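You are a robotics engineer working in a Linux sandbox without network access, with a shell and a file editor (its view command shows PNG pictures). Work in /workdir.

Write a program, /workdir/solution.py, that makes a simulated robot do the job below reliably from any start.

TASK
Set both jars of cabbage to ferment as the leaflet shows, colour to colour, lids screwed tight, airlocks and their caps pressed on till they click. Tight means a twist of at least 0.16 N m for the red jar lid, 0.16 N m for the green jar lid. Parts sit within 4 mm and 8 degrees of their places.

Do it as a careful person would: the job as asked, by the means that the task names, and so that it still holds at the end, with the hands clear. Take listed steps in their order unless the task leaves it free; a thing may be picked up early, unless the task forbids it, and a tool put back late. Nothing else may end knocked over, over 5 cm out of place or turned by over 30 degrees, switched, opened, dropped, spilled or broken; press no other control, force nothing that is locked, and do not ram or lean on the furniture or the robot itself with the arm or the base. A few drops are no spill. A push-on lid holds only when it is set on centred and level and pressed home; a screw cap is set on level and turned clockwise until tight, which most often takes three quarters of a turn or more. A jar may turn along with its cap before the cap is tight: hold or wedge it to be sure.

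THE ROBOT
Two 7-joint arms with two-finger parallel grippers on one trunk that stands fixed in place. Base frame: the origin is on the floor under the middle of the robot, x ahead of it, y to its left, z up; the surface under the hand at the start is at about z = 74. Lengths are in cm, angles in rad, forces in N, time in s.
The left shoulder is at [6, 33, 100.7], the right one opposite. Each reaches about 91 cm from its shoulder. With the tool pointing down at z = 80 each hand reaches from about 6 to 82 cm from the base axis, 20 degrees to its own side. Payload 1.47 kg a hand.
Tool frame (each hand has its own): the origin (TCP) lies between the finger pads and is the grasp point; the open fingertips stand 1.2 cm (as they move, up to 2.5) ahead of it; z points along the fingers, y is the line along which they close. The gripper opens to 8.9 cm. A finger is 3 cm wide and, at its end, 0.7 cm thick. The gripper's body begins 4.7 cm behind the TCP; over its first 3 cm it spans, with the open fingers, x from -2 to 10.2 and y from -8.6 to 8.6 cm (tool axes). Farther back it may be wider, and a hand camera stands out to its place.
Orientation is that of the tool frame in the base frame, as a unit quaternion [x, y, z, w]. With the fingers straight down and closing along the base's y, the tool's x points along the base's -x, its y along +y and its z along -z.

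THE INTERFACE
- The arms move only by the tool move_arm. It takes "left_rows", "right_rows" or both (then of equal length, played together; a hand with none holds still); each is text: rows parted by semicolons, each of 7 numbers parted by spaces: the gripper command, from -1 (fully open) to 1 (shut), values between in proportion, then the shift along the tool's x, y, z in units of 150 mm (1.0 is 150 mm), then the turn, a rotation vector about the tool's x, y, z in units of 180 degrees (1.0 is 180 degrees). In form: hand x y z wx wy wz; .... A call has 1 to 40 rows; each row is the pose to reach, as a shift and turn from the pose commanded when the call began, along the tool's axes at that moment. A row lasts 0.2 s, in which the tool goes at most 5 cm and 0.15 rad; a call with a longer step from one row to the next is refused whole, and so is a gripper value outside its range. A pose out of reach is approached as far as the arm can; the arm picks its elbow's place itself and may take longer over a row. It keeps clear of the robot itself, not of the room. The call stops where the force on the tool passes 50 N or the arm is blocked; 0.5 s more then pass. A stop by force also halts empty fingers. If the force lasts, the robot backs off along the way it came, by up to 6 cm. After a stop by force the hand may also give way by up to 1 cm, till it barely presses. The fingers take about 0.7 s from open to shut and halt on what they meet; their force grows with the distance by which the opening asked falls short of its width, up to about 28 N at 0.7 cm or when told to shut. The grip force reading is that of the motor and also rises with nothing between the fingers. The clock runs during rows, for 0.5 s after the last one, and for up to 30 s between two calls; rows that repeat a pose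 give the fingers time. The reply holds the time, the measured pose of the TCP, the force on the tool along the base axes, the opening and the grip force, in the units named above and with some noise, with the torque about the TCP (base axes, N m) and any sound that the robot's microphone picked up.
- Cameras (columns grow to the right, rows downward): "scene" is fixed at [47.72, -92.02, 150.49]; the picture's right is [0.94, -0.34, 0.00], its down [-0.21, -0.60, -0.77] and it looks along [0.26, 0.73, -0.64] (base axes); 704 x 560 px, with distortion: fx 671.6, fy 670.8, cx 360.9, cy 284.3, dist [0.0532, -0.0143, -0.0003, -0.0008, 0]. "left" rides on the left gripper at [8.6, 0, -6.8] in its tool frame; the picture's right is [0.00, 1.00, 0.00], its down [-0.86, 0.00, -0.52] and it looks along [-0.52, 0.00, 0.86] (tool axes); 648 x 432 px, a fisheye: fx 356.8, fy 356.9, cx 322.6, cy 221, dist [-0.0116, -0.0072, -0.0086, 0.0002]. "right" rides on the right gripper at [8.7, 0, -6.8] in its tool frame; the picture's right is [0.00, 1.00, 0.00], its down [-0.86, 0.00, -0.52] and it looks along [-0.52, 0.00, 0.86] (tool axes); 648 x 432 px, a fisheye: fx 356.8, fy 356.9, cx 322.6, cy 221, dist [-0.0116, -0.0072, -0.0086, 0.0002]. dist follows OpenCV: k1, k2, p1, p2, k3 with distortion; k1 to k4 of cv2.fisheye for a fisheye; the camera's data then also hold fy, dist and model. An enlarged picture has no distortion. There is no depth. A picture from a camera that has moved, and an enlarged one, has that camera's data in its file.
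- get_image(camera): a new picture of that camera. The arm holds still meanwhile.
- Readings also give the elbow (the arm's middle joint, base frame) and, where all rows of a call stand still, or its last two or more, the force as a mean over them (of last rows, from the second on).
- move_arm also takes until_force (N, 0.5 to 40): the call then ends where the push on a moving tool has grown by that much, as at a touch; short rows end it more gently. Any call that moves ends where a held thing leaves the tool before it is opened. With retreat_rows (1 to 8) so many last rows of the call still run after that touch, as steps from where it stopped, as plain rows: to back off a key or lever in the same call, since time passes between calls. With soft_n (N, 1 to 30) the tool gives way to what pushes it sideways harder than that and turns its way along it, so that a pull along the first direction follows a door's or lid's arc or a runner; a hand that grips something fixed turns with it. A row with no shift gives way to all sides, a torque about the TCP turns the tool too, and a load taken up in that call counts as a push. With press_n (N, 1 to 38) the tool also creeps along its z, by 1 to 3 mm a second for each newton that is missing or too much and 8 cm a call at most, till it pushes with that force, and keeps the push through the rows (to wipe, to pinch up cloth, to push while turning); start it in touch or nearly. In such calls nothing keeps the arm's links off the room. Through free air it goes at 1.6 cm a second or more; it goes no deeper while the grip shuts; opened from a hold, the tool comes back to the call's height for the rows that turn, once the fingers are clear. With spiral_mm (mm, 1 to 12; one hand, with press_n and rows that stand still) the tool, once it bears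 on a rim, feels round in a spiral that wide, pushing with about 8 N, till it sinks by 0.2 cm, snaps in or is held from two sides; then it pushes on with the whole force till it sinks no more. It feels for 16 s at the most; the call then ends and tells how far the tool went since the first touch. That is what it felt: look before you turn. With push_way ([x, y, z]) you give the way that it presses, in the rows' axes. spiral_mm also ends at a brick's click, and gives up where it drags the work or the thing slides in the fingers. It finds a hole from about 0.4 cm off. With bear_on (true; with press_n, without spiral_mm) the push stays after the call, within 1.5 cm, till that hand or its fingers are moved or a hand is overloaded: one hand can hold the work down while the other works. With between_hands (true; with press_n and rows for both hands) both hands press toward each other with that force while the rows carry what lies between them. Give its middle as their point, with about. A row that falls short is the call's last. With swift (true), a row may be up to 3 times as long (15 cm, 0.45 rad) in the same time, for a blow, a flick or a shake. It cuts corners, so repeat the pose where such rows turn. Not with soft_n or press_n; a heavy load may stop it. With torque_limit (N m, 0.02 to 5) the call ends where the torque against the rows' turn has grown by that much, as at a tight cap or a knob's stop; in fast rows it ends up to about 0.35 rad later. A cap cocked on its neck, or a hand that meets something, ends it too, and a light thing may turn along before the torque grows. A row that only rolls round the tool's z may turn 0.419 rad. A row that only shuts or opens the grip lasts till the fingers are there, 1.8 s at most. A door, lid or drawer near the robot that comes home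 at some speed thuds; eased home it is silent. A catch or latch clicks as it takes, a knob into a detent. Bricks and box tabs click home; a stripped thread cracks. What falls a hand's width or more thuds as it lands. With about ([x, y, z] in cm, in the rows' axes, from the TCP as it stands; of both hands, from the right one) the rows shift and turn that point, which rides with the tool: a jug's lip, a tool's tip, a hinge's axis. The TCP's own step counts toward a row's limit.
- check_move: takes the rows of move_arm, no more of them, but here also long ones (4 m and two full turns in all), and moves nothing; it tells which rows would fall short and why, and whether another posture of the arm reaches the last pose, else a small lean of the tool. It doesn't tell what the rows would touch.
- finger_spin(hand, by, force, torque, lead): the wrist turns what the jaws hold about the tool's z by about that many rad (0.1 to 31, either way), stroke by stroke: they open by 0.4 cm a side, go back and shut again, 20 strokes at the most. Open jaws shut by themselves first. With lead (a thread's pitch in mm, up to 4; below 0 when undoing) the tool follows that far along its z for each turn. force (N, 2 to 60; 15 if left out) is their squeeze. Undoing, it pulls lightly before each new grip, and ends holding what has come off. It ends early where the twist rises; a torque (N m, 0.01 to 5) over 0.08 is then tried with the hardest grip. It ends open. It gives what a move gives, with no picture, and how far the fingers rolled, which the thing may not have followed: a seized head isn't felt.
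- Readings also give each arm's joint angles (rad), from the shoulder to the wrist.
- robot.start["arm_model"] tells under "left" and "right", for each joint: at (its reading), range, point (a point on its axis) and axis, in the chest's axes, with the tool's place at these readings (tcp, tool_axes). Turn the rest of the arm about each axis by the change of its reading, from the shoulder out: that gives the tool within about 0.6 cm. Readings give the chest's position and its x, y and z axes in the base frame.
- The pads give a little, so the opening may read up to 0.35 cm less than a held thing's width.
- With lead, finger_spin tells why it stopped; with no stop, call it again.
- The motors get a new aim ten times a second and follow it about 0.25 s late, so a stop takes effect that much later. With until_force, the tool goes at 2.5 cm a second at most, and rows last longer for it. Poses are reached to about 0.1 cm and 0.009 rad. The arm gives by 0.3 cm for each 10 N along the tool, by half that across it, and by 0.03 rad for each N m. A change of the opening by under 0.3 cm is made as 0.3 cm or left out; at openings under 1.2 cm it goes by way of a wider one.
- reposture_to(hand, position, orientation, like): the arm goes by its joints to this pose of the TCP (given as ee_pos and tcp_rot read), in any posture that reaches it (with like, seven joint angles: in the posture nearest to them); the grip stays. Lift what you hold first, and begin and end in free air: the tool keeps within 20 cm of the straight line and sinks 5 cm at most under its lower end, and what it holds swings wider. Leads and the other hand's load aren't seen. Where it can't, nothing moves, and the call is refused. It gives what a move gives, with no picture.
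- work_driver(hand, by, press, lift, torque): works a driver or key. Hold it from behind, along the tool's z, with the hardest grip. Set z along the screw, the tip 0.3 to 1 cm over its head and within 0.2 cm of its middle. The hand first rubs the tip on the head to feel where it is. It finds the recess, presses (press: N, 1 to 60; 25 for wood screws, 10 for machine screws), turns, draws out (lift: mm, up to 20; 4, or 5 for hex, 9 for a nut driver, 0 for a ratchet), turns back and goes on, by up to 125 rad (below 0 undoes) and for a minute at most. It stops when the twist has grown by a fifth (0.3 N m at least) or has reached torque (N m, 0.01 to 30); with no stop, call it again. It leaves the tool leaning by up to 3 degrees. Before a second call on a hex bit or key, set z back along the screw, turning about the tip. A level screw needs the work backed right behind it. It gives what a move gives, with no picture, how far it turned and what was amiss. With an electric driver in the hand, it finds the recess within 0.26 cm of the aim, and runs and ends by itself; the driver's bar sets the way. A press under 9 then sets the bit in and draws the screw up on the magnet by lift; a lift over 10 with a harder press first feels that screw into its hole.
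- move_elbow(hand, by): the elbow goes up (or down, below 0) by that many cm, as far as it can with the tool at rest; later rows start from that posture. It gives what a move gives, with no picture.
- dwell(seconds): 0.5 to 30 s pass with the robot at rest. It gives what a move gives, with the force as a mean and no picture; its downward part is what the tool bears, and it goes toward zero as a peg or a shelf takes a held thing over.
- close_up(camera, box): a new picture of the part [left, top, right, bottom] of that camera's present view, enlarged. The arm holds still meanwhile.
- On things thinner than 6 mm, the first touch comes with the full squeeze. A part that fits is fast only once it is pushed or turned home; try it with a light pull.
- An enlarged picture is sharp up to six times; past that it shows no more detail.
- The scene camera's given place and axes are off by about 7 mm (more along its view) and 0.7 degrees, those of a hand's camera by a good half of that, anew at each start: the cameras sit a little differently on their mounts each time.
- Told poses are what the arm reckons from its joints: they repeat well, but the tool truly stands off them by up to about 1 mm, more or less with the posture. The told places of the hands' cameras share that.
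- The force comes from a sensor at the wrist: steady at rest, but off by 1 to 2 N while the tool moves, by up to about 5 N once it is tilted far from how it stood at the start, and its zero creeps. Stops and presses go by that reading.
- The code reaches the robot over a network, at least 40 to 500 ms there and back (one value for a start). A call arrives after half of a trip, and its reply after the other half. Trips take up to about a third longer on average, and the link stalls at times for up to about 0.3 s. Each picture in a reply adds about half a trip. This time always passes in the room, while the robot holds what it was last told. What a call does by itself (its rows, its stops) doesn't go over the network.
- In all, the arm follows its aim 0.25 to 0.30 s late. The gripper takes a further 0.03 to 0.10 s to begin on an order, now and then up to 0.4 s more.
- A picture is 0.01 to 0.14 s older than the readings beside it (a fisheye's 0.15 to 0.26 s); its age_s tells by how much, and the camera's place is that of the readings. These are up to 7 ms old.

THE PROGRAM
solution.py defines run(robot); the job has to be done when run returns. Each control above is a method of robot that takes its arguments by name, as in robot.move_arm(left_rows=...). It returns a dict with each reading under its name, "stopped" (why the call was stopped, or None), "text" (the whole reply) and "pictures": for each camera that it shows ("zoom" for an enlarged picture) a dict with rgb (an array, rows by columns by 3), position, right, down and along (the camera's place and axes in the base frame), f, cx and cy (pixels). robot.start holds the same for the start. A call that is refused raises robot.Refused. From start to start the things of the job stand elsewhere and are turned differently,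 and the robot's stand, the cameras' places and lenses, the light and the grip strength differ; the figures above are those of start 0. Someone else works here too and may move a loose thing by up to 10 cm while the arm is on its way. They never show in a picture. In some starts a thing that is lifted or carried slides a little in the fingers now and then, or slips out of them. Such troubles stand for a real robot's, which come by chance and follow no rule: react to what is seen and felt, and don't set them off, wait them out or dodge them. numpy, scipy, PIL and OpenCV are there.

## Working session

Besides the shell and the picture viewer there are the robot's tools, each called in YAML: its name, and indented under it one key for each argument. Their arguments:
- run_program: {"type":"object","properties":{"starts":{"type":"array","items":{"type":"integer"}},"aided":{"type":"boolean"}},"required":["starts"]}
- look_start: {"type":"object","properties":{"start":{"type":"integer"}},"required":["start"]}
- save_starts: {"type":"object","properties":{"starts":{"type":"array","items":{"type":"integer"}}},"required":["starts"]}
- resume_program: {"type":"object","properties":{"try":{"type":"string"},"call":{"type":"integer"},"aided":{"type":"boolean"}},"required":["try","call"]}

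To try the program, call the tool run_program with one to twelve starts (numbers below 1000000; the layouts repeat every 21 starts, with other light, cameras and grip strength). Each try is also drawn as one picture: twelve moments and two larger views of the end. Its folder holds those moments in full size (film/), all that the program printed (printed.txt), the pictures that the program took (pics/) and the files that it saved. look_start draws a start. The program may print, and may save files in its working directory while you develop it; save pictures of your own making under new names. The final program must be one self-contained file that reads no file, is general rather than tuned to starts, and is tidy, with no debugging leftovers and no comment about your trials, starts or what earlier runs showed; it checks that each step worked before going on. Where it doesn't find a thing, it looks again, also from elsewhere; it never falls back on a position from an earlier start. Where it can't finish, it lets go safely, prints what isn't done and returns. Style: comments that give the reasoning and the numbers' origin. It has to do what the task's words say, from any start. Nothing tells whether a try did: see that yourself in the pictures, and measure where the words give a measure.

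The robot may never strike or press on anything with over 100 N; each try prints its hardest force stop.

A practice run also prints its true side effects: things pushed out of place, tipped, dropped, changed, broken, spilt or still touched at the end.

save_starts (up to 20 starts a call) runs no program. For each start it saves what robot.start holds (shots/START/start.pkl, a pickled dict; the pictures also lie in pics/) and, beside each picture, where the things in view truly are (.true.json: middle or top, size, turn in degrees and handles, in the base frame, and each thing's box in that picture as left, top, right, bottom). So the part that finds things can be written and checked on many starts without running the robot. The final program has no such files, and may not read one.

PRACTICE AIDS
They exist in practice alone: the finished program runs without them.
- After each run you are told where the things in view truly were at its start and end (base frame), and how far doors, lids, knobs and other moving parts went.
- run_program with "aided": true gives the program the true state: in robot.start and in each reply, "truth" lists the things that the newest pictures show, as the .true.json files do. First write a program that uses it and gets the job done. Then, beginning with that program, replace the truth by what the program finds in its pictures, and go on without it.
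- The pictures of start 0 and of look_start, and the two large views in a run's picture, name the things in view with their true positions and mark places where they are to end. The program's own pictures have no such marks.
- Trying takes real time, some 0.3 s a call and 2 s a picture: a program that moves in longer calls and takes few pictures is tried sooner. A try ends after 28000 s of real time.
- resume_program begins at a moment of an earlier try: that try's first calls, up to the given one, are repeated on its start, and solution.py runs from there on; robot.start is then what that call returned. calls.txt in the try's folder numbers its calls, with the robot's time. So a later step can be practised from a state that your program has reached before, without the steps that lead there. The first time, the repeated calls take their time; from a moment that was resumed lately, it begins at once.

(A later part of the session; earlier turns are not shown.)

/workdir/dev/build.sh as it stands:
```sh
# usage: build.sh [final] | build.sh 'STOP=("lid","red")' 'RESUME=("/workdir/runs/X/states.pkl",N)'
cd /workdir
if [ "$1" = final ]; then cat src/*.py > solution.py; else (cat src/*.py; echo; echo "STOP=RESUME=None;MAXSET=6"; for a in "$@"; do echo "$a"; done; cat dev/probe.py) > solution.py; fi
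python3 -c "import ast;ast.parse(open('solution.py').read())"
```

```bash
cd /workdir && cat src/g_plan.py src/i_eyes.py
```

```text
# ---------------------------------------------------------------- planning

OPEN = 8.88   # the gripper's reading when it is wide open
ORDER = ("jar", "weight", "lid", "airlock", "float", "cap")   # the leaflet's steps
# For each part: what it goes on; the heights of its foot over that thing's foot where it would
# meet the rim, where the hand sets it, and where it ends up; the force that counts as a touch,
# and the most that one side of the part bears before it swings between the pads.
Seat = namedtuple("Seat", "base rim set home touch firm")
SEATS = {"jar": Seat("stand", 3.2, 1.2, 1.2, 7, 9),
         "weight": Seat("jar", 13.7, 10.3, 10.3, 3, 3),
         "lid": Seat("jar", 13.7, 12.7, 12.3, 3, 4),
         "airlock": Seat("lid", 2.6, 1.65, 1.5, 3, 5),
         "float": Seat("airlock", 7.1, 4.9, 2.1, 3, 3),
         "cap": Seat("airlock", 7.1, 6.15, 6.0, 3, 8)}
# Grips across a part's axis: the turn about that axis in degrees, the width between the
# pads, the height of the fingertips over the foot, and a cost. A jar is best held by its faces.
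GRIPS = {"jar": [(spin, 7.0 if spin % 90 else 6.0, low, 2.5 * (spin % 90 > 0))
                 for spin in (0, 45, 90, 135) for low in np.arange(2.7, 7.7, 0.7)],
         "weight": [(0, 0.8, 1.5, 0), (0, 4.4, 0.25, 1), (90, 4.4, 0.25, 1)],
         "lid": [(0, 5.95, 0.4, 0)], "cap": [(0, 3.8, 0.3, 0)],
         "airlock": [(0, 3.2, 2.7, 0), (0, 3.2, 3.9, 0.1)],
         "float": [(0, 2.2, 2.5, 0), (0, 2.2, 0.6, 0.2)]}
REGRASP = 3.0   # the cost of setting a part down on the way
STANDOFF = 2.5   # between the fingertips and a part before the hand goes for it


def steady_ways(kind):
    """The attitudes in which a part is safely left: an airlock lying, the others upright."""
    if kind == "airlock":
        return headings(12, 2 * np.pi, lying=True)
    return headings(8 if kind in ("jar", "weight") else 1)


class Holds:
    """All ways of holding a part: the tool's poses in the part's frame, with their data."""

    def __init__(self, kind, slack):
        thing, rows = Thing(kind, T=np.eye(4)), []
        leans = np.radians([-7, 7, *range(-90, 91, 15)])
        for (spin, width, low, cost), lean in product(GRIPS[thing.kind], leans):
            # Leaning pads get their lowest corner onto the axis, but on a slim part they
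            # must end short of its far side, or it could not be taken off the table lying.
            past = 1.5 + 0.7 * abs(np.sin(2 * lean)) * (thing.kind != "jar")
            if thing.kind == "airlock" or (thing.kind == "float" and low < 2):
                past = width / 2 - 0.3
            tip = (np.sign(lean) * (past - 1.5 * np.cos(lean)), 0, low + 1.5 * abs(np.sin(lean)))
            tool = (turn(2, np.radians(spin)) @ pose(at=tip) @ turn(1, -lean) @ OVER
                    @ pose(at=(0, 0, -tip_ahead(width))))
            # Only an upright tool fits in a jar's neck or can turn a lid.
            final = {"weight": abs(lean) < 0.2 and width < 1, "lid": lean == 0, "float": low > 2}
            rows.append((tool, width, cost + 0.3 * abs(lean), final.get(thing.kind, True)))
            if width > 1:
                rows.append((thing.over @ tool, width, cost + 0.8, kind in ("jar", "airlock")))
        if thing.kind == "airlock":   # end to end, for one that lies across the arm's reach
            rows += [(pose(at=thing.middle) @ turn(0, side * np.pi / 2)
                      @ pose(at=(x, 0, 0.8 - tip_ahead(7.1))), 7.1, 1.5, False)
                     for side in (1, -1) for x in (-0.6, 0, 0.6)]
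        self.tool, self.width, self.cost, self.final = map(np.array, zip(*rows))
        self.opening = np.minimum(self.width + np.where(self.width > 1, 1.6, 0.8) + slack, OPEN)
        self.spheres = np.array(list(map(hand_spheres, self.opening, self.width)))
        # How far the tool has to draw back for the fingertips to clear the part.
        self.back = tip_ahead(self.width) - apply(inverse(self.tool), thing.points)[..., 2].min(1)
        gaps = thing.distance(apply(self.tool, self.spheres[..., :3]).reshape(-1, 3))
        self.cost[np.any(gaps.reshape(len(rows), -1) < self.spheres[..., 3] + 0.2, 1)] = np.inf


Move = namedtuple("Move", "hand grasp hold width opening back ends final cost")


class Planner:
    """Chooses the hand and the hold for a part, with stops on a board if no one hold will do.

    With a `skew` the fingers come at the part that much askew and swing it round as they close.
    """

    def __init__(self, world, hands, thing, skew=0.0, without=()):
        self.world, self.hands, self.thing = world, hands, thing
        self.without = (thing, *without)
        self.holds = Holds(thing.kind, 6 * skew)
        # Turns about the part's axis that leave it as it is; labels and handles count.
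        self.turns = np.array(headings(2 if thing.kind in ("jar", "weight") else 48, 2 * np.pi))
        self.skews = np.array([nudge([0, 0, 0, skew * np.cos(a), 0, skew * np.sin(a)])
                               for a in np.arange(8 if skew else 1) * np.pi / 4])

    def effort(self, hand, tools, index, base=None):
        """Cost of tool poses, with the holds of these indices, on the table or over a base.

        The hand must be able both to draw back from the part and to rise with it.
        """
        seat, holds = SEATS[self.thing.kind], self.holds
        back, lift = (STANDOFF, 3.0) if base is None else (0.2, seat.rim - seat.set + 0.8)
        without = self.without + ((base,) if self.thing.kind == "weight" else ())   # it is hollow
        cost = np.where((np.abs(tools[:, 2, 1]) < 0.7) & (tools[:, 2, 2] < 0.3)
                        & (apply(tools, [CAMERA[:3]])[:, 0, 2] > TABLE + CAMERA[3]),
                        np.abs(tools[:, 2, 1]) + holds.cost[index] / 2, np.inf)
        if self.thing.kind == "jar":   # its 5 N act 6 cm over its foot, and would swing it round
            lever = tools @ (inverse(holds.tool[index]) @ [0, 0, 6, 1] - [0, 0, 0.7, 1])[..., None]
            cost += 0.4 * np.maximum(np.linalg.norm(lever[:, :2, 0], axis=1) - 1, 0) ** 3
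        for shift in (0, -tools[:, :3, 2] * (holds.back[index, None] + back), UP * lift):
            moved, alive = shifted(tools, shift), np.flatnonzero(np.isfinite(cost))
            for some in np.array_split(alive, 1 + len(alive) // 4000):
                q, strain = hand.arm.solve(moved[some])
                cost[some] += strain / 3
                q, some = q[np.isfinite(strain)], some[np.isfinite(strain)]
                gaps = self.world.gaps(hand.arm, q, holds.spheres[index[some]], without)
                crowding = np.sum(np.maximum(1.2 - gaps, 0) ** 2, 1)
                cost[some] += np.where(gaps.min(1) > 0.12, 0.05 * crowding, np.inf)
        return cost

    def table(self, poses, wanted, base=None, skews=np.eye(4)[None]):
        """By pose, hand and hold: the cost of holding the part there, and the tool's pose."""
        cost = np.full((len(poses), *wanted.shape), np.inf)
        best = np.zeros((*cost.shape, 4, 4), np.float32)
        for (h, hand), (p, T) in product(enumerate(self.hands), enumerate(poses)):
            index = np.flatnonzero(wanted[h])
            if len(index):
                tools = T @ self.turns @ self.holds.tool[index, None, None] @ skews[:, None]
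                tools = tools.reshape(len(index), -1, 4, 4)
                each = self.effort(hand, tools.reshape(-1, 4, 4), np.repeat(index, tools.shape[1]),
                                   base).reshape(len(index), -1)
                cost[p, h, index] = each.min(1)
                best[p, h, index] = tools[np.arange(len(index)), each.argmin(1)]
        return cost, best

    def rests(self, near, count=2, ways=None):
        """Poses in which the part could be left on a board, at the best few spots of each."""
        thing = self.thing
        spins = {grip[0] for grip in GRIPS[thing.kind]}
        ways = ways or steady_ways(thing.kind) * (thing.kind != "airlock") + [
            R @ turn(2, np.radians(spin)) for R in headings(12, 2 * np.pi, True) for spin in spins]
        ways = np.array(ways) @ inverse(thing.pivot)
        ways[:, 2, 3] -= apply(ways, thing.points)[..., 2].min(1)
        boards = [other for other in self.world.known() if other.kind == "board"]
        poses = []
        for board in boards:
            spots = apply(board.T, list(product((-7, 0, 7), (-9, -4, 0, 4, 9), [BOARD])))
            spots = spots[spots[:, 0] < board.T[0, 3] + 3]   # the far part has a hole
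            room = self.world.distance(spots + UP * 2, (thing, *boards), table=False)
            cost = 0.2 * np.linalg.norm(spots - near, axis=1) - np.minimum(room, 9)
            poses += [shifted(ways, spot) for spot in spots[np.argsort(cost)[:count]]]
        poses = np.reshape(poses, (-1, 4, 4))
        shadows = apply(poses, thing.points[::5]) * (1 - UP) + UP * (TABLE + 2.5)
        return poses[self.world.distance(shadows, (thing, *boards), table=False).min(1) > 1.5]

    def takes(self):
        """By hand and hold: the cost of taking the part from where it is, and the tool's pose."""
        every = np.tile(np.isfinite(self.holds.cost), (len(self.hands), 1))
        (cost,), (tools,) = self.table(self.thing.T[None], every, skews=self.skews)
        return cost, tools

    def first_move(self, goals, base=None):
        """The first move on the cheapest way to one of the goals, or None.

        With a base the goals are the part's seat on it, otherwise places to leave it.
        """
        thing, holds = self.thing, self.holds
        every = np.tile(np.isfinite(holds.cost), (len(self.hands), 1))
        take, grasps = self.takes()
        leave = self.table(goals, every & holds.final if base else np.isfinite(take), base)[0]
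        put = leave.min(0, initial=np.inf)
        total, ends = take + put, goals
        if total.min() > take.min() + put.min() + REGRASP:
            rests = self.rests(goals[0, :3, 3])
            detour = REGRASP + 0.02 * np.linalg.norm(rests[:, :2, 3] - goals[0, :2, 3], axis=1)
            if thing.kind not in ("jar", "airlock"):   # on their rims these may roll
                detour += 3 * (rests[:, 2, 2] < 0.5)
            likely = [cost < np.sort(cost, None)[16] for cost in (take, put)]
            for wanted in (likely[0] | likely[1], every):
                there, onward = self.table(rests, wanted)[0], put
                for _ in range(3):   # enough to right a part that lies upside down
                    by_way = there + (detour + np.min(there + onward, (1, 2)))[:, None, None]
                    onward = np.minimum(put, by_way.min(0, initial=np.inf))
                if np.min(take + onward) < total.min():
                    total, ends, leave = take + onward, rests, by_way
                if np.isfinite(total.min()):
                    break
        if not np.isfinite(total.min()):
            return None
        h, g = np.unravel_index(np.argmin(total), total.shape)
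        final = ends is goals and base is not None
        return Move(self.hands[h], grasps[h, g].astype(float), holds.tool[g], holds.width[g],
                    holds.opening[g], holds.back[g],
                    ends if final else ends[[np.argmin(leave[:, h, g])]], final, total.min())

    def end_of(self, hand, ends, base=None):
        """The best of these poses for the part as the hand now holds it, or None."""
        poses = (ends[:, None] @ self.turns).reshape(-1, 4, 4)
        tools = poses @ inverse(hand.hold)
        unlike = np.abs(self.holds.width - hand.width) + np.linalg.norm(
            self.holds.tool[:, 2] - inverse(hand.hold)[2], axis=1)
        index = np.argmin(np.where(np.isfinite(self.holds.cost), unlike, np.inf))
        cost = self.effort(hand, tools, np.full(len(tools), index), base)
        cost += 0.1 * np.abs(hand.arm.solve(tools)[0] - hand.q).max(1, initial=0)
        return poses[np.argmin(cost)] if np.isfinite(cost.min(initial=np.inf)) else None


# ---------------------------------------------------------- finding things

class Lookout:
    """Keeps the world up to date with the cameras."""

    def __init__(self, world, hands, scene):
        self.world, self.hands, self.scene = world, hands, scene
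        self.calibrated = False
        self.lately = deque(maxlen=6)   # the places last looked at, and from which way

    def only(self, hand):
        """One hand works at a time; the other keeps out of its way."""
        for other in self.hands:
            if other is not hand:
                other.park()

    def survey(self):
        """Pictures of the whole table: three slanting views a hand, then some from above."""
        self.only(None)
        views = [self.scene.picture()]
        for hand in self.hands:
            # Together these take in all that the hand can reach, from well over what stands there.
            side = np.array([1, SIDE[hand.name], 1])
            eyes = side * [(66, 44, 122), (85, 38, 113), (74, 8, 119), (61, 22, 103)] - (0, 4, 0)
            targets = side * [(70, 47, TABLE), (80, 42, TABLE), (70, 6, TABLE)] - (0, 4, 0)
            tools = hand.camera_poses(eyes[:3], targets, side[1] * np.array([0, 0, 0.3]))
            *slanting, above = hand.arm.solve(np.array([*tools, frame(-UP, (1, 0, 0), eyes[3])]))[0]
            rolls = (0,) if self.calibrated else (-2.1, 0, 2.1)
            if not hand.load:
                hand.grip(OPEN)
            for q in slanting + [np.r_[above[:6], roll] for roll in rolls]:
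                hand.travel(q)
                views.append(hand.camera.picture())
            hand.park()
        if not self.calibrated:
            errors, self.calibrated = calibrate(views), True
            for camera in (self.scene, *(hand.camera for hand in self.hands)):
                own = [view for view in views if view.camera == camera.name]
                camera.error, camera.gain = errors[camera.name], white_balance(own)
                for view in own:
                    camera.prepare(view, True)
        return views

    def take_stock(self):
        """Finds everything. Where two things fit one place, the surer one gets it."""
        world, votes = self.world, Votes(self.survey())
        # Till the parts are found, only what is wider than any of them can be told to be clutter.
        for kinds, smallest in ((FIXTURES, 10.5), (ORDER, 3.5)):
            finds = {thing: votes.search(thing, world.unclaimed(thing))
                     for thing in world.things if thing.kind in kinds}
            while finds:
                thing = max(finds, key=lambda t: finds[t][1])
                T, free = finds.pop(thing)[0], world.unclaimed(thing)
                if T is None or free[cell_of(T @ thing.pivot)]:
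                    thing.T = T
                else:
                    finds[thing] = votes.search(thing, free)
            world.map_clutter(votes, smallest)

    def two_views(self, thing, *without):
        """Pictures of the thing's place from two sides, by the hand that gets there best."""
        centre = thing.centre
        # From steep above, the walls of a standing jar mirror the table and hide the cabbage,
        # and a standing airlock has the same outline either way up.
        standing = thing.kind if abs(thing.T[2, 2]) > 0.8 else None
        liked = {"jar": 0.9, "airlock": 0.9, "dome": 0.0}.get(standing, 0.45)
        around, slant, rolls, far = np.array(list(product(
            np.arange(12) * np.pi / 6, (0.25, 0.55, 0.9), np.arange(-3, 4) * 0.6, (0, 8, 16)))).T
        ways = np.c_[np.sin(slant) * np.cos(around), np.sin(slant) * np.sin(around), np.cos(slant)]
        eyes = centre + ways * (18 + thing.radius + far)[:, None]
        sight = centre + ways[:, None] * np.arange(2.5, 25, 1.5)[:, None]
        room = self.world.distance(sight, [thing, *without], table=False).min(1)
        drawback = (2 * np.maximum(2 - room, 0) + (2 if liked else 9) * np.abs(slant - liked)
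                    + 0.06 * far)
        options = []
        for hand in self.hands:
            hand.arm.allow(centre)
            # The fingers stand in the lower half of the picture, so aim the upper half.
            tools = (hand.camera_poses(eyes, centre, rolls) @ hand.camera.mount @ turn(0, -0.12)
                     @ inverse(hand.camera.mount))
            q, cost = hand.arm.solve(tools)
            cost += drawback + 50 * bool(hand.load)
            cost[np.isfinite(cost)] += np.where(hand.room(q[np.isfinite(cost)]) > 2.2, 0, np.inf)
            options.append((cost + 0.03 * np.linalg.norm(centre - hand.arm.shoulder), q, hand))
        cost, q, hand = min(options, key=lambda option: np.sort(option[0])[:12].sum())
        self.only(hand)
        views = []
        for _ in range(2):
            # Glare or what stands between spoils one line of sight, so each look takes a new one.
            stale = sum(5 * np.maximum(0.7 - angle_between(ways, way), 0)
                        for place, way in self.lately if np.linalg.norm(place - centre) < 1.5)
            k = np.argmin(cost + stale + 0.35 * np.abs(q - hand.q).max(1))
            if np.isfinite(cost[k]):
                hand.travel(q[k])
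                views.append(hand.camera.picture())
                self.lately.append((centre, ways[k]))
        return views

    def locate(self, thing):
        """Finds the thing's exact pose from close by; if it is gone, searches ever wider."""
        allowed = self.world.unclaimed(thing)
        for attempt in range(6):
            views = []
            if thing.T is not None:
                views = self.two_views(thing)
                before = thing.centre
                thing.T, score = settle(thing, thing.T, views)
                # Up on a jar, a part is seen against its own colour and scores less.
                needed = SURE[thing.kind] * (0.75 if thing.centre[2] > TABLE + 14 else 1)
                if (score > needed and np.linalg.norm(thing.centre - before) < 3
                        and self.world.bears(thing)):
                    return
                away = np.linalg.norm((GRID - before)[..., :2], axis=-1)
                if attempt:
                    allowed &= away > 2
                cells = allowed & (away < 20)   # beyond that, a part is a speck in these pictures
            if attempt % 2 or not views:
                views, cells = self.survey(), allowed
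            # It may have come to lie on the stand as well, which is as high as two boards.
            thing.T = Votes(views).search(thing, cells, (0, BOARD, 2 * BOARD))[0]
        thing.T = None
        raise Setback(f"the {thing} is nowhere to be seen")
```

```bash
cd /workdir && cat src/h_hand.py
```

```text
# ------------------------------------------------------- cameras and hands

class Setback(Exception):
    """A step did not go as planned and has to be taken afresh."""


class Camera:
    """One camera, with its mounting error and colour gains once they are known."""

    def __init__(self, robot, name, hand=None):
        self.robot, self.name, self.hand = robot, name, hand
        self.lens = View(robot.start["pictures"][name], name, hand and hand.T)
        self.error, self.gain = np.eye(4), self.lens.gain

    @property
    def mount(self):
        return self.error @ self.lens.mount

    def prepare(self, view, with_load):
        view.correct(self.error).gain = self.gain
        hand = self.hand
        if hand:
            view.hidden[:] = 0
            cover(view, [apply(view.carrier, block) for block in finger_blocks(hand.width)])
            if hand.load and with_load:
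                cover(view, [apply(view.carrier @ hand.hold, p.points) for p in hand.load.solids])
        return view

    def preview(self):
        """The camera's present place and blind spots, without a new picture."""
        if self.hand:
            self.lens.carrier = self.hand.T
        return self.prepare(self.lens, True)

    def picture(self, of=None, with_load=True):
        """A new picture, enlarged round the given points."""
        time.sleep(0.3)   # a picture is up to 0.26 s older than the readings
        if of is None:
            picture = self.robot.get_image(camera=self.name)["pictures"][self.name]
        else:
            pixels = np.clip(self.preview().project(of), 0, self.lens.size - 1)
            margin = 12 + 0.2 * np.ptp(pixels, axis=0).max()
            box = np.clip([pixels.min(0) - margin, pixels.max(0) + margin], 0, self.lens.size - 1)
            reply = self.robot.close_up(camera=self.name, box=box.astype(int).ravel().tolist())
            picture = reply["pictures"]["zoom"]
        return self.prepare(View(picture, self.name, self.hand and self.hand.T), with_load)


class Hand:
    """One arm with its gripper and its camera, and what it carries."""

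    PARK = np.array([-0.1, -0.5, 0, 2.0, 0, 1.64, 0])   # 38 cm over the table, before its edge
    LEVERS = np.array([85, 85, 60, 65, 28, 28, 12])   # cm per rad that each joint may move the hand

    def __init__(self, robot, name, world, scene):
        self.robot, self.name, self.world, self.scene = robot, name, world, scene
        self.arm = Arm(name, robot.start)
        self.asked, self.clicked = OPEN, False
        self.move, self.gripped = None, 0.0   # the grasp last made, and the width that it found
        # The part being carried, and its pose in the tool frame: as last seen, and as grasped.
        self.load = self.hold = self.first_hold = None
        self.read(robot.start)
        self.camera = Camera(robot, name, self)

    def read(self, reply):
        def reading(key):
            return np.array(reply[f"{self.name}_{key}"], float)

        self.T = pose(Rotation.from_quat(reading("tcp_rot")).as_matrix(), reading("ee_pos"))
        self.q, self.width = reading("joint angles"), float(reading("width"))
        self.force = reading("contact_force")
        self.stopped = reply.get("stopped") or ""
        self.clicked |= any(sound in str(reply.get("heard")) for sound in ("snap", "click"))

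    def call(self, control, **arguments):
        """Works one of the robot's controls. Tells whether the robot took the order."""
        try:
            self.read(getattr(self.robot, control)(**arguments))
        except self.robot.Refused:
            return False
        if self.load:
            self.watch_load()
        return True

    def watch_load(self):
        """The fingers are told to shut, so they close further if the part turns or goes."""
        thing = self.load
        thing.T = self.T @ self.hold
        # The pads give by up to 0.35 cm, so less than that means nothing.
        if self.width < self.gripped - 0.3 or "left the tool" in self.stopped:
            self.read(self.robot.dwell(seconds=1.5))   # for the fingers to come to rest
            self.gripped = self.width
            if self.width > 0.35:
                raise Setback(f"the {thing} has turned in the fingers")
            self.load = None
            self.world.drop(thing)
            raise Setback(f"the {thing} slipped out of the fingers")

    def follow(self, poses, **stops):
        """Goes through the poses, one to a row of 0.2 s. Tells whether it was stopped."""
        for first in range(0, len(poses), 40):
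            rows = [[1 - 2 * self.asked / OPEN, *offset(self.T, T) / ([15] * 3 + [np.pi] * 3)]
                    for T in poses[first:first + 40]]
            text = ";".join(" ".join(f"{value:.5f}" for value in row) for row in rows)
            if not self.call("move_arm", **{f"{self.name}_rows": text}, **stops):
                raise Setback("the arm refused a move")
            if self.stopped:
                return True
        return False

    def glide(self, goal, speed=10.0, spin=0.6, **stops):
        """Goes straight to the pose, at so many cm and rad a second."""
        way = offset(self.T, goal)
        seconds = max(np.linalg.norm(way[:3]) / speed, np.linalg.norm(way[3:]) / spin)
        count = int(np.clip(np.ceil(seconds / 0.2), 1, 40))
        return self.follow([self.T @ nudge(way * (k + 1) / count) for k in range(count)], **stops)

    def aim(self, T):
        """Brings the held part to a pose near by, and corrects what the arm falls short."""
        for _ in range(3):
            self.glide(T @ inverse(self.hold), 6)
            if np.linalg.norm((self.T @ self.hold - T)[:2, 3]) < 0.07:
                break

    def stir(self):
        """Goes once round a small circle, leaning lightly on what the held part has met."""
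        middle, *ring = shifted(self.T, rosette(0.13, 10) - 0.25 * UP)
        self.follow([*ring, ring[0], middle])

    def push(self, force):
        """Presses straight down, bit by bit, till it hears a click or reaches the force.

        The joints give about 0.09 cm a newton, and not only along the push, so that the hand
        would press the part askew. Each step therefore takes back what it has strayed.
        """
        start, zero, aim = self.T, self.force, np.zeros(3)
        for _ in range(20):
            felt = self.force - zero
            if self.clicked or felt[2] > force - 1:
                break
            strayed = (self.T - start)[:3] @ (0, 0, tip_ahead(self.width), 1)
            step = (0.03 * felt - strayed) * (1 - UP) - UP * min(0.08 * (force - felt[2]), 0.6)
            stopped = self.glide(shifted(self.T, step), 1.5)
            if "limit" in self.stopped:
                return
            aim = np.zeros(3) if stopped else aim + step   # a stop takes the aim back by itself
        self.glide(shifted(self.T, -aim), 4)

    def grip(self, opening):
        if opening != self.asked:
            self.asked = opening
            self.glide(self.T)

    def swing(self, q):
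        """Goes by the joints, which is quick and sets the elbow upright again, if the arm will."""
        T = self.arm.forward(q)[0]
        return self.call("reposture_to", hand=self.name, like=q.tolist(),
                         position=T[:3, 3].tolist(),
                         orientation=Rotation.from_matrix(T[:3, :3]).as_quat().tolist())

    def room(self, q):
        """The least room round the hand and its load in postures q.

        Height over the table counts a third only, so that moves pass well over anything
        small that the cameras have missed.
        """
        spheres = hand_spheres(self.width)
        if self.load:
            points = apply(self.hold, self.load.points[::5])
            points = np.vstack([points, (points + points[::-1]) / 2])
            spheres = np.vstack([spheres, np.c_[points, np.zeros(len(points))]])
        heights = apply(self.arm.forward(q)[0], spheres[:, :3])[..., 2] - spheres[:, 3] - TABLE
        return np.minimum(self.world.gaps(self.arm, q, spheres, [self.load]).min(-1),
                          heights.min(-1) / 3)

    def travel(self, goal):
        """Goes to a tool pose or a posture, by way of raised ones where things stand between."""
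        if goal.ndim == 2:
            goal, strain = self.arm.solve(goal)
            if not np.isfinite(strain):
                raise Setback("out of reach")
        ends = np.array([self.q, goal])
        places, rooms = self.arm.forward(ends)[0], self.room(ends)
        way = offset(*places)
        short = np.linalg.norm(way[:3]) < 22 and np.linalg.norm(way[3:]) < 0.3
        wanted = 1.2 if short else 3.5 if self.load else 2.5   # room; long moves cut corners

        def length(a, b):
            return np.linalg.norm((a - b) * self.LEVERS)

        def lack(a, b):
            """How far the room falls short; near the two ends it may be as tight as there."""
            q = np.linspace(a, b, 2 + int(length(a, b) / 1.5))
            tools = self.arm.forward(q)[0]
            away = np.linalg.norm(tools[:, None, :3, 3] - places[:, :3, 3], axis=-1)
            needed = np.minimum(np.min(rooms - 0.25 + 0.15 * away, 1), wanted)
            return max(np.max(needed - self.room(q)), 0)

        legs = []
        for q, T in zip(ends, places):
            inward = unit((self.arm.shoulder - T[:3, 3]) * (1 - UP))
            vias, strain = self.arm.solve(shifted(T, [
                UP * up + inward * near - T[:3, 2] * back
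                for up, near, back in product((2, 6, 12, 20, 30), (0, 5, 14), (0, 5))]))
            legs.append([(q, 0)] + [(via, lack(q, via)) for via in vias[np.isfinite(strain)]])
        routes = sorted(((length(ends[0], a) + length(a, b) + length(b, goal)
                          + 15 * sum(via is not leg[0][0] for via, leg in zip((a, b), legs))
                          + 300 * (first + last), a, b)
                         for (a, first), (b, last) in product(*legs)), key=lambda route: route[0])
        best = (np.inf,)
        for cost, a, b in routes[:300]:
            if cost < best[0]:
                best = min(best, (cost + 300 * lack(a, b), a, b), key=lambda route: route[0])
        route = (ends[0], *best[1:], goal)
        # A row may turn by 0.15 rad at most.
        steps = [np.linspace(a, b, 2 + int(max(length(a, b) / 2, np.abs(a - b).sum() / 0.14)))[1:]
                 for a, b in zip(route, route[1:]) if length(a, b) > 0.01]
        for postures in [np.vstack(steps)] if short and steps else steps:
            start = self.q
            if short or not self.swing(postures[-1]):
                self.follow(self.arm.forward(postures)[0])
            if self.stopped:
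                self.arm.shunned.append(postures[-1])
                self.swing(start)
                raise Setback(f"the {self.name} arm met something")

    def park(self):
        if np.abs(self.q - self.PARK).max() > 0.1:
            self.travel(self.PARK)

    def grasp(self, thing, move):
        """Closes on the part, unless a last look on the way shows that it has been moved."""
        self.move = move
        self.grip(move.opening)
        self.travel(move.grasp @ pose(at=(0, 0, -move.back - STANDOFF)))
        views = [self.camera.picture()]
        T, agreed = fit(thing, thing.T, views, (0.5, 0.3, 0.2), [0.1] * 3 + [0.01] * 3)
        if len(agreed) > 1 and (agreed.mean() < 0.55 * SURE[thing.kind]
                                or np.linalg.norm((T - thing.T)[:3, 3]) > 0.6):
            raise Setback(f"the {thing} has moved")
        self.glide(move.grasp, until_force=6)
        if np.linalg.norm(offset(self.T, move.grasp)[:3]) < 0.5:
            self.grip(0)
        if abs(self.width - move.width) > 0.5:
            self.let_go()
            raise Setback(f"the fingers did not get hold of the {thing}")
        self.load, self.gripped = thing, min(self.width, move.width)
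        self.hold = self.first_hold = inverse(move.hold)

    def lift(self):
        """Raises the part by 3 cm. If it shifts in the fingers at once, it is left where it was."""
        start = self.T
        try:
            self.glide(shifted(start, UP * 3), 6)
        except Setback:
            if self.load:
                self.glide(start, 1.0, until_force=3)
                self.let_go()
            raise

    def draw_back(self, opening, by):
        """Opens, and draws back a little farther than asked if the arm can."""
        self.grip(opening)
        ways = self.T @ pose(at=np.outer(by + np.array([1.5, 0.2, -1]), -UP))
        self.glide(ways[np.argmax(np.isfinite(self.arm.solve(ways)[1]))], 8)

    def let_go(self):
        self.load = None
        self.draw_back(self.move.opening, self.move.back)

    def measure_hold(self):
        """Sees how the part sits in the fingers. Tells whether that is much as it was thought.

        The scene camera adds what the hand's own cannot tell along its line of sight.
        """
        thing, before, axes = self.load, self.hold, self.T[:3, :3]
        points = apply(thing.T, thing.points)
        views = [camera.picture(points, with_load=False) for camera in (self.camera, self.scene)]
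        cover(views[1], [apply(self.T, block) for block in finger_blocks(self.width)])
        expected = (thing.T, self.T @ self.first_hold)   # the last look may have misled

        def worth(T):
            """A picture in which the arm hides the part has no say. Seen end on, a part
            that has swung looks much like one that has not, so a swing must show plainly."""
            seen = [fit(thing, T, [view], (0.12,))[1] for view in views]
            swing = min(np.linalg.norm(offset(start, T)[3:]) for start in expected)
            doubt = 0.6 * swing if swing < 2.5 else 0.1   # beyond that it is end for end
            return sum(max(merit(agreed), 0) for agreed in seen) - doubt * len(seen[0])

        T = max((fit(thing, start, views, (0.3, 0.2, 0.12), [0.2] * 3 + [0.02] * 3, axes)[0]
                 for start in expected), key=worth)
        # It may also have slid down between the pads, swung about the line along which they close,
        # or be held askew. Such freedom invites wrong edges, so that has to fit much better.
        starts = [(shifted(self.T @ turn(1, swing) @ before, -UP * drop),
                   (0.8, 0.2, 0.8, 0.02, 0.2, 0.02))
                  for drop in np.arange(0, 0.6 * thing.radius, 1.2) for swing in (0, -0.45, 0.45)]
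        starts.append((thing.T, (0.5, 0.2, 0.5, 0.3, 0.3, 0.3)))
        if thing.kind == "airlock":   # it would go onto a lid the wrong way round as well
            starts.append((thing.T @ thing.over, [0.5] * 3 + [0.02] * 3))
        other = max((fit(thing, start, views, (0.9, 0.6, 0.4, 0.2, 0.12), spread, axes)[0]
                     for start, spread in starts), key=worth)
        if worth(other) > 1.2 * worth(T) + 2:
            T = other
        agreed = fit(thing, T, views[:1], (0.12,))[1]
        if agreed.mean() < 0.5 * SURE[thing.kind]:
            return len(agreed) < 15   # the fingers hide it, so there is no telling
        thing.T, self.hold = T, inverse(self.T) @ T
        change = offset(before @ thing.pivot, self.hold @ thing.pivot)
        return np.linalg.norm(change[:3]) < 0.7 and np.linalg.norm(change[3:]) < 0.1

    def camera_poses(self, eyes, targets, rolls):
        """Tool poses that put the camera at the eyes, looking at the targets."""
        out = np.subtract(targets, self.arm.shoulder)
        heading = np.arctan2(out[..., 1], out[..., 0]) + rolls
        right = np.stack([np.sin(heading), -np.cos(heading), 0 * heading], -1)
        return frame(np.subtract(targets, eyes), right, eyes) @ inverse(self.camera.mount)
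```

```bash
cd /workdir && bash dev/build.sh final && awk 'length>100' solution.py | wc -l && wc -l solution.py && grep -n -i -E "open\(|pickle|truth|imwrite|start [0-9]|trial" solution.py; python3 -m pyflakes solution.py 2>/dev/null; cp solution.py backup/final_034.py; cat dev/sum.sh; ls runs | tail -5
```

```text
0
1882 solution.py
157:        # The wrist lies beside the tool's axis, so the roll has to be found by trial:
674:        rough, trials = [], []
684:                trials.append((T, score))
685:        return max(trials, key=lambda trial: trial[1], default=(None, 0))
716:        trials = [(T, agreed)] + [fit(thing, T @ thing.pivot @ R @ inverse(thing.pivot), views,
718:        T, agreed = fit(thing, max(trials, key=lambda trial: merit(trial[1]))[0], views, (0.3, 0.2))
719:        if merit(agreed) < max(merit(trials[0][1]) + 2, 0):
723:        trial = fit(thing, flat, views, (0.6, 0.4, 0.2, 0.2), SLIDING)
725:        if merit(trial[1]) > (0.7 if standing_jar else 0.88) * merit(agreed):
726:            T, agreed = trial
# usage: sum.sh RUNPREFIX : the noteworthy lines of each try
cd /workdir
for d in $(ls -d runs/$1_* | sort -V); do echo "## $d $(tail -1 $d/log.txt)"; grep -E "SETBACK|STOCK|ASIDE|LOOKOVER|NOT SIT|Error|GAVE|final False|PLAN.*None|thud|crack|passed its|blocked|INJECT" $d/log.txt | sed -E 's/ F .* w / w /' | cut -c1-${2:-120}; awk '/==== STEP/{if(n>2)printf "%s:%d probes; ",s,n; s=$5" "$6;n=0} /un=[37]( |$)/{n++} END{if(n>2)printf "%s:%d probes",s,n; print ""}' $d/log.txt | grep .; done
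033_start115
033_start116
033_start117
033_start118
033_start119
```

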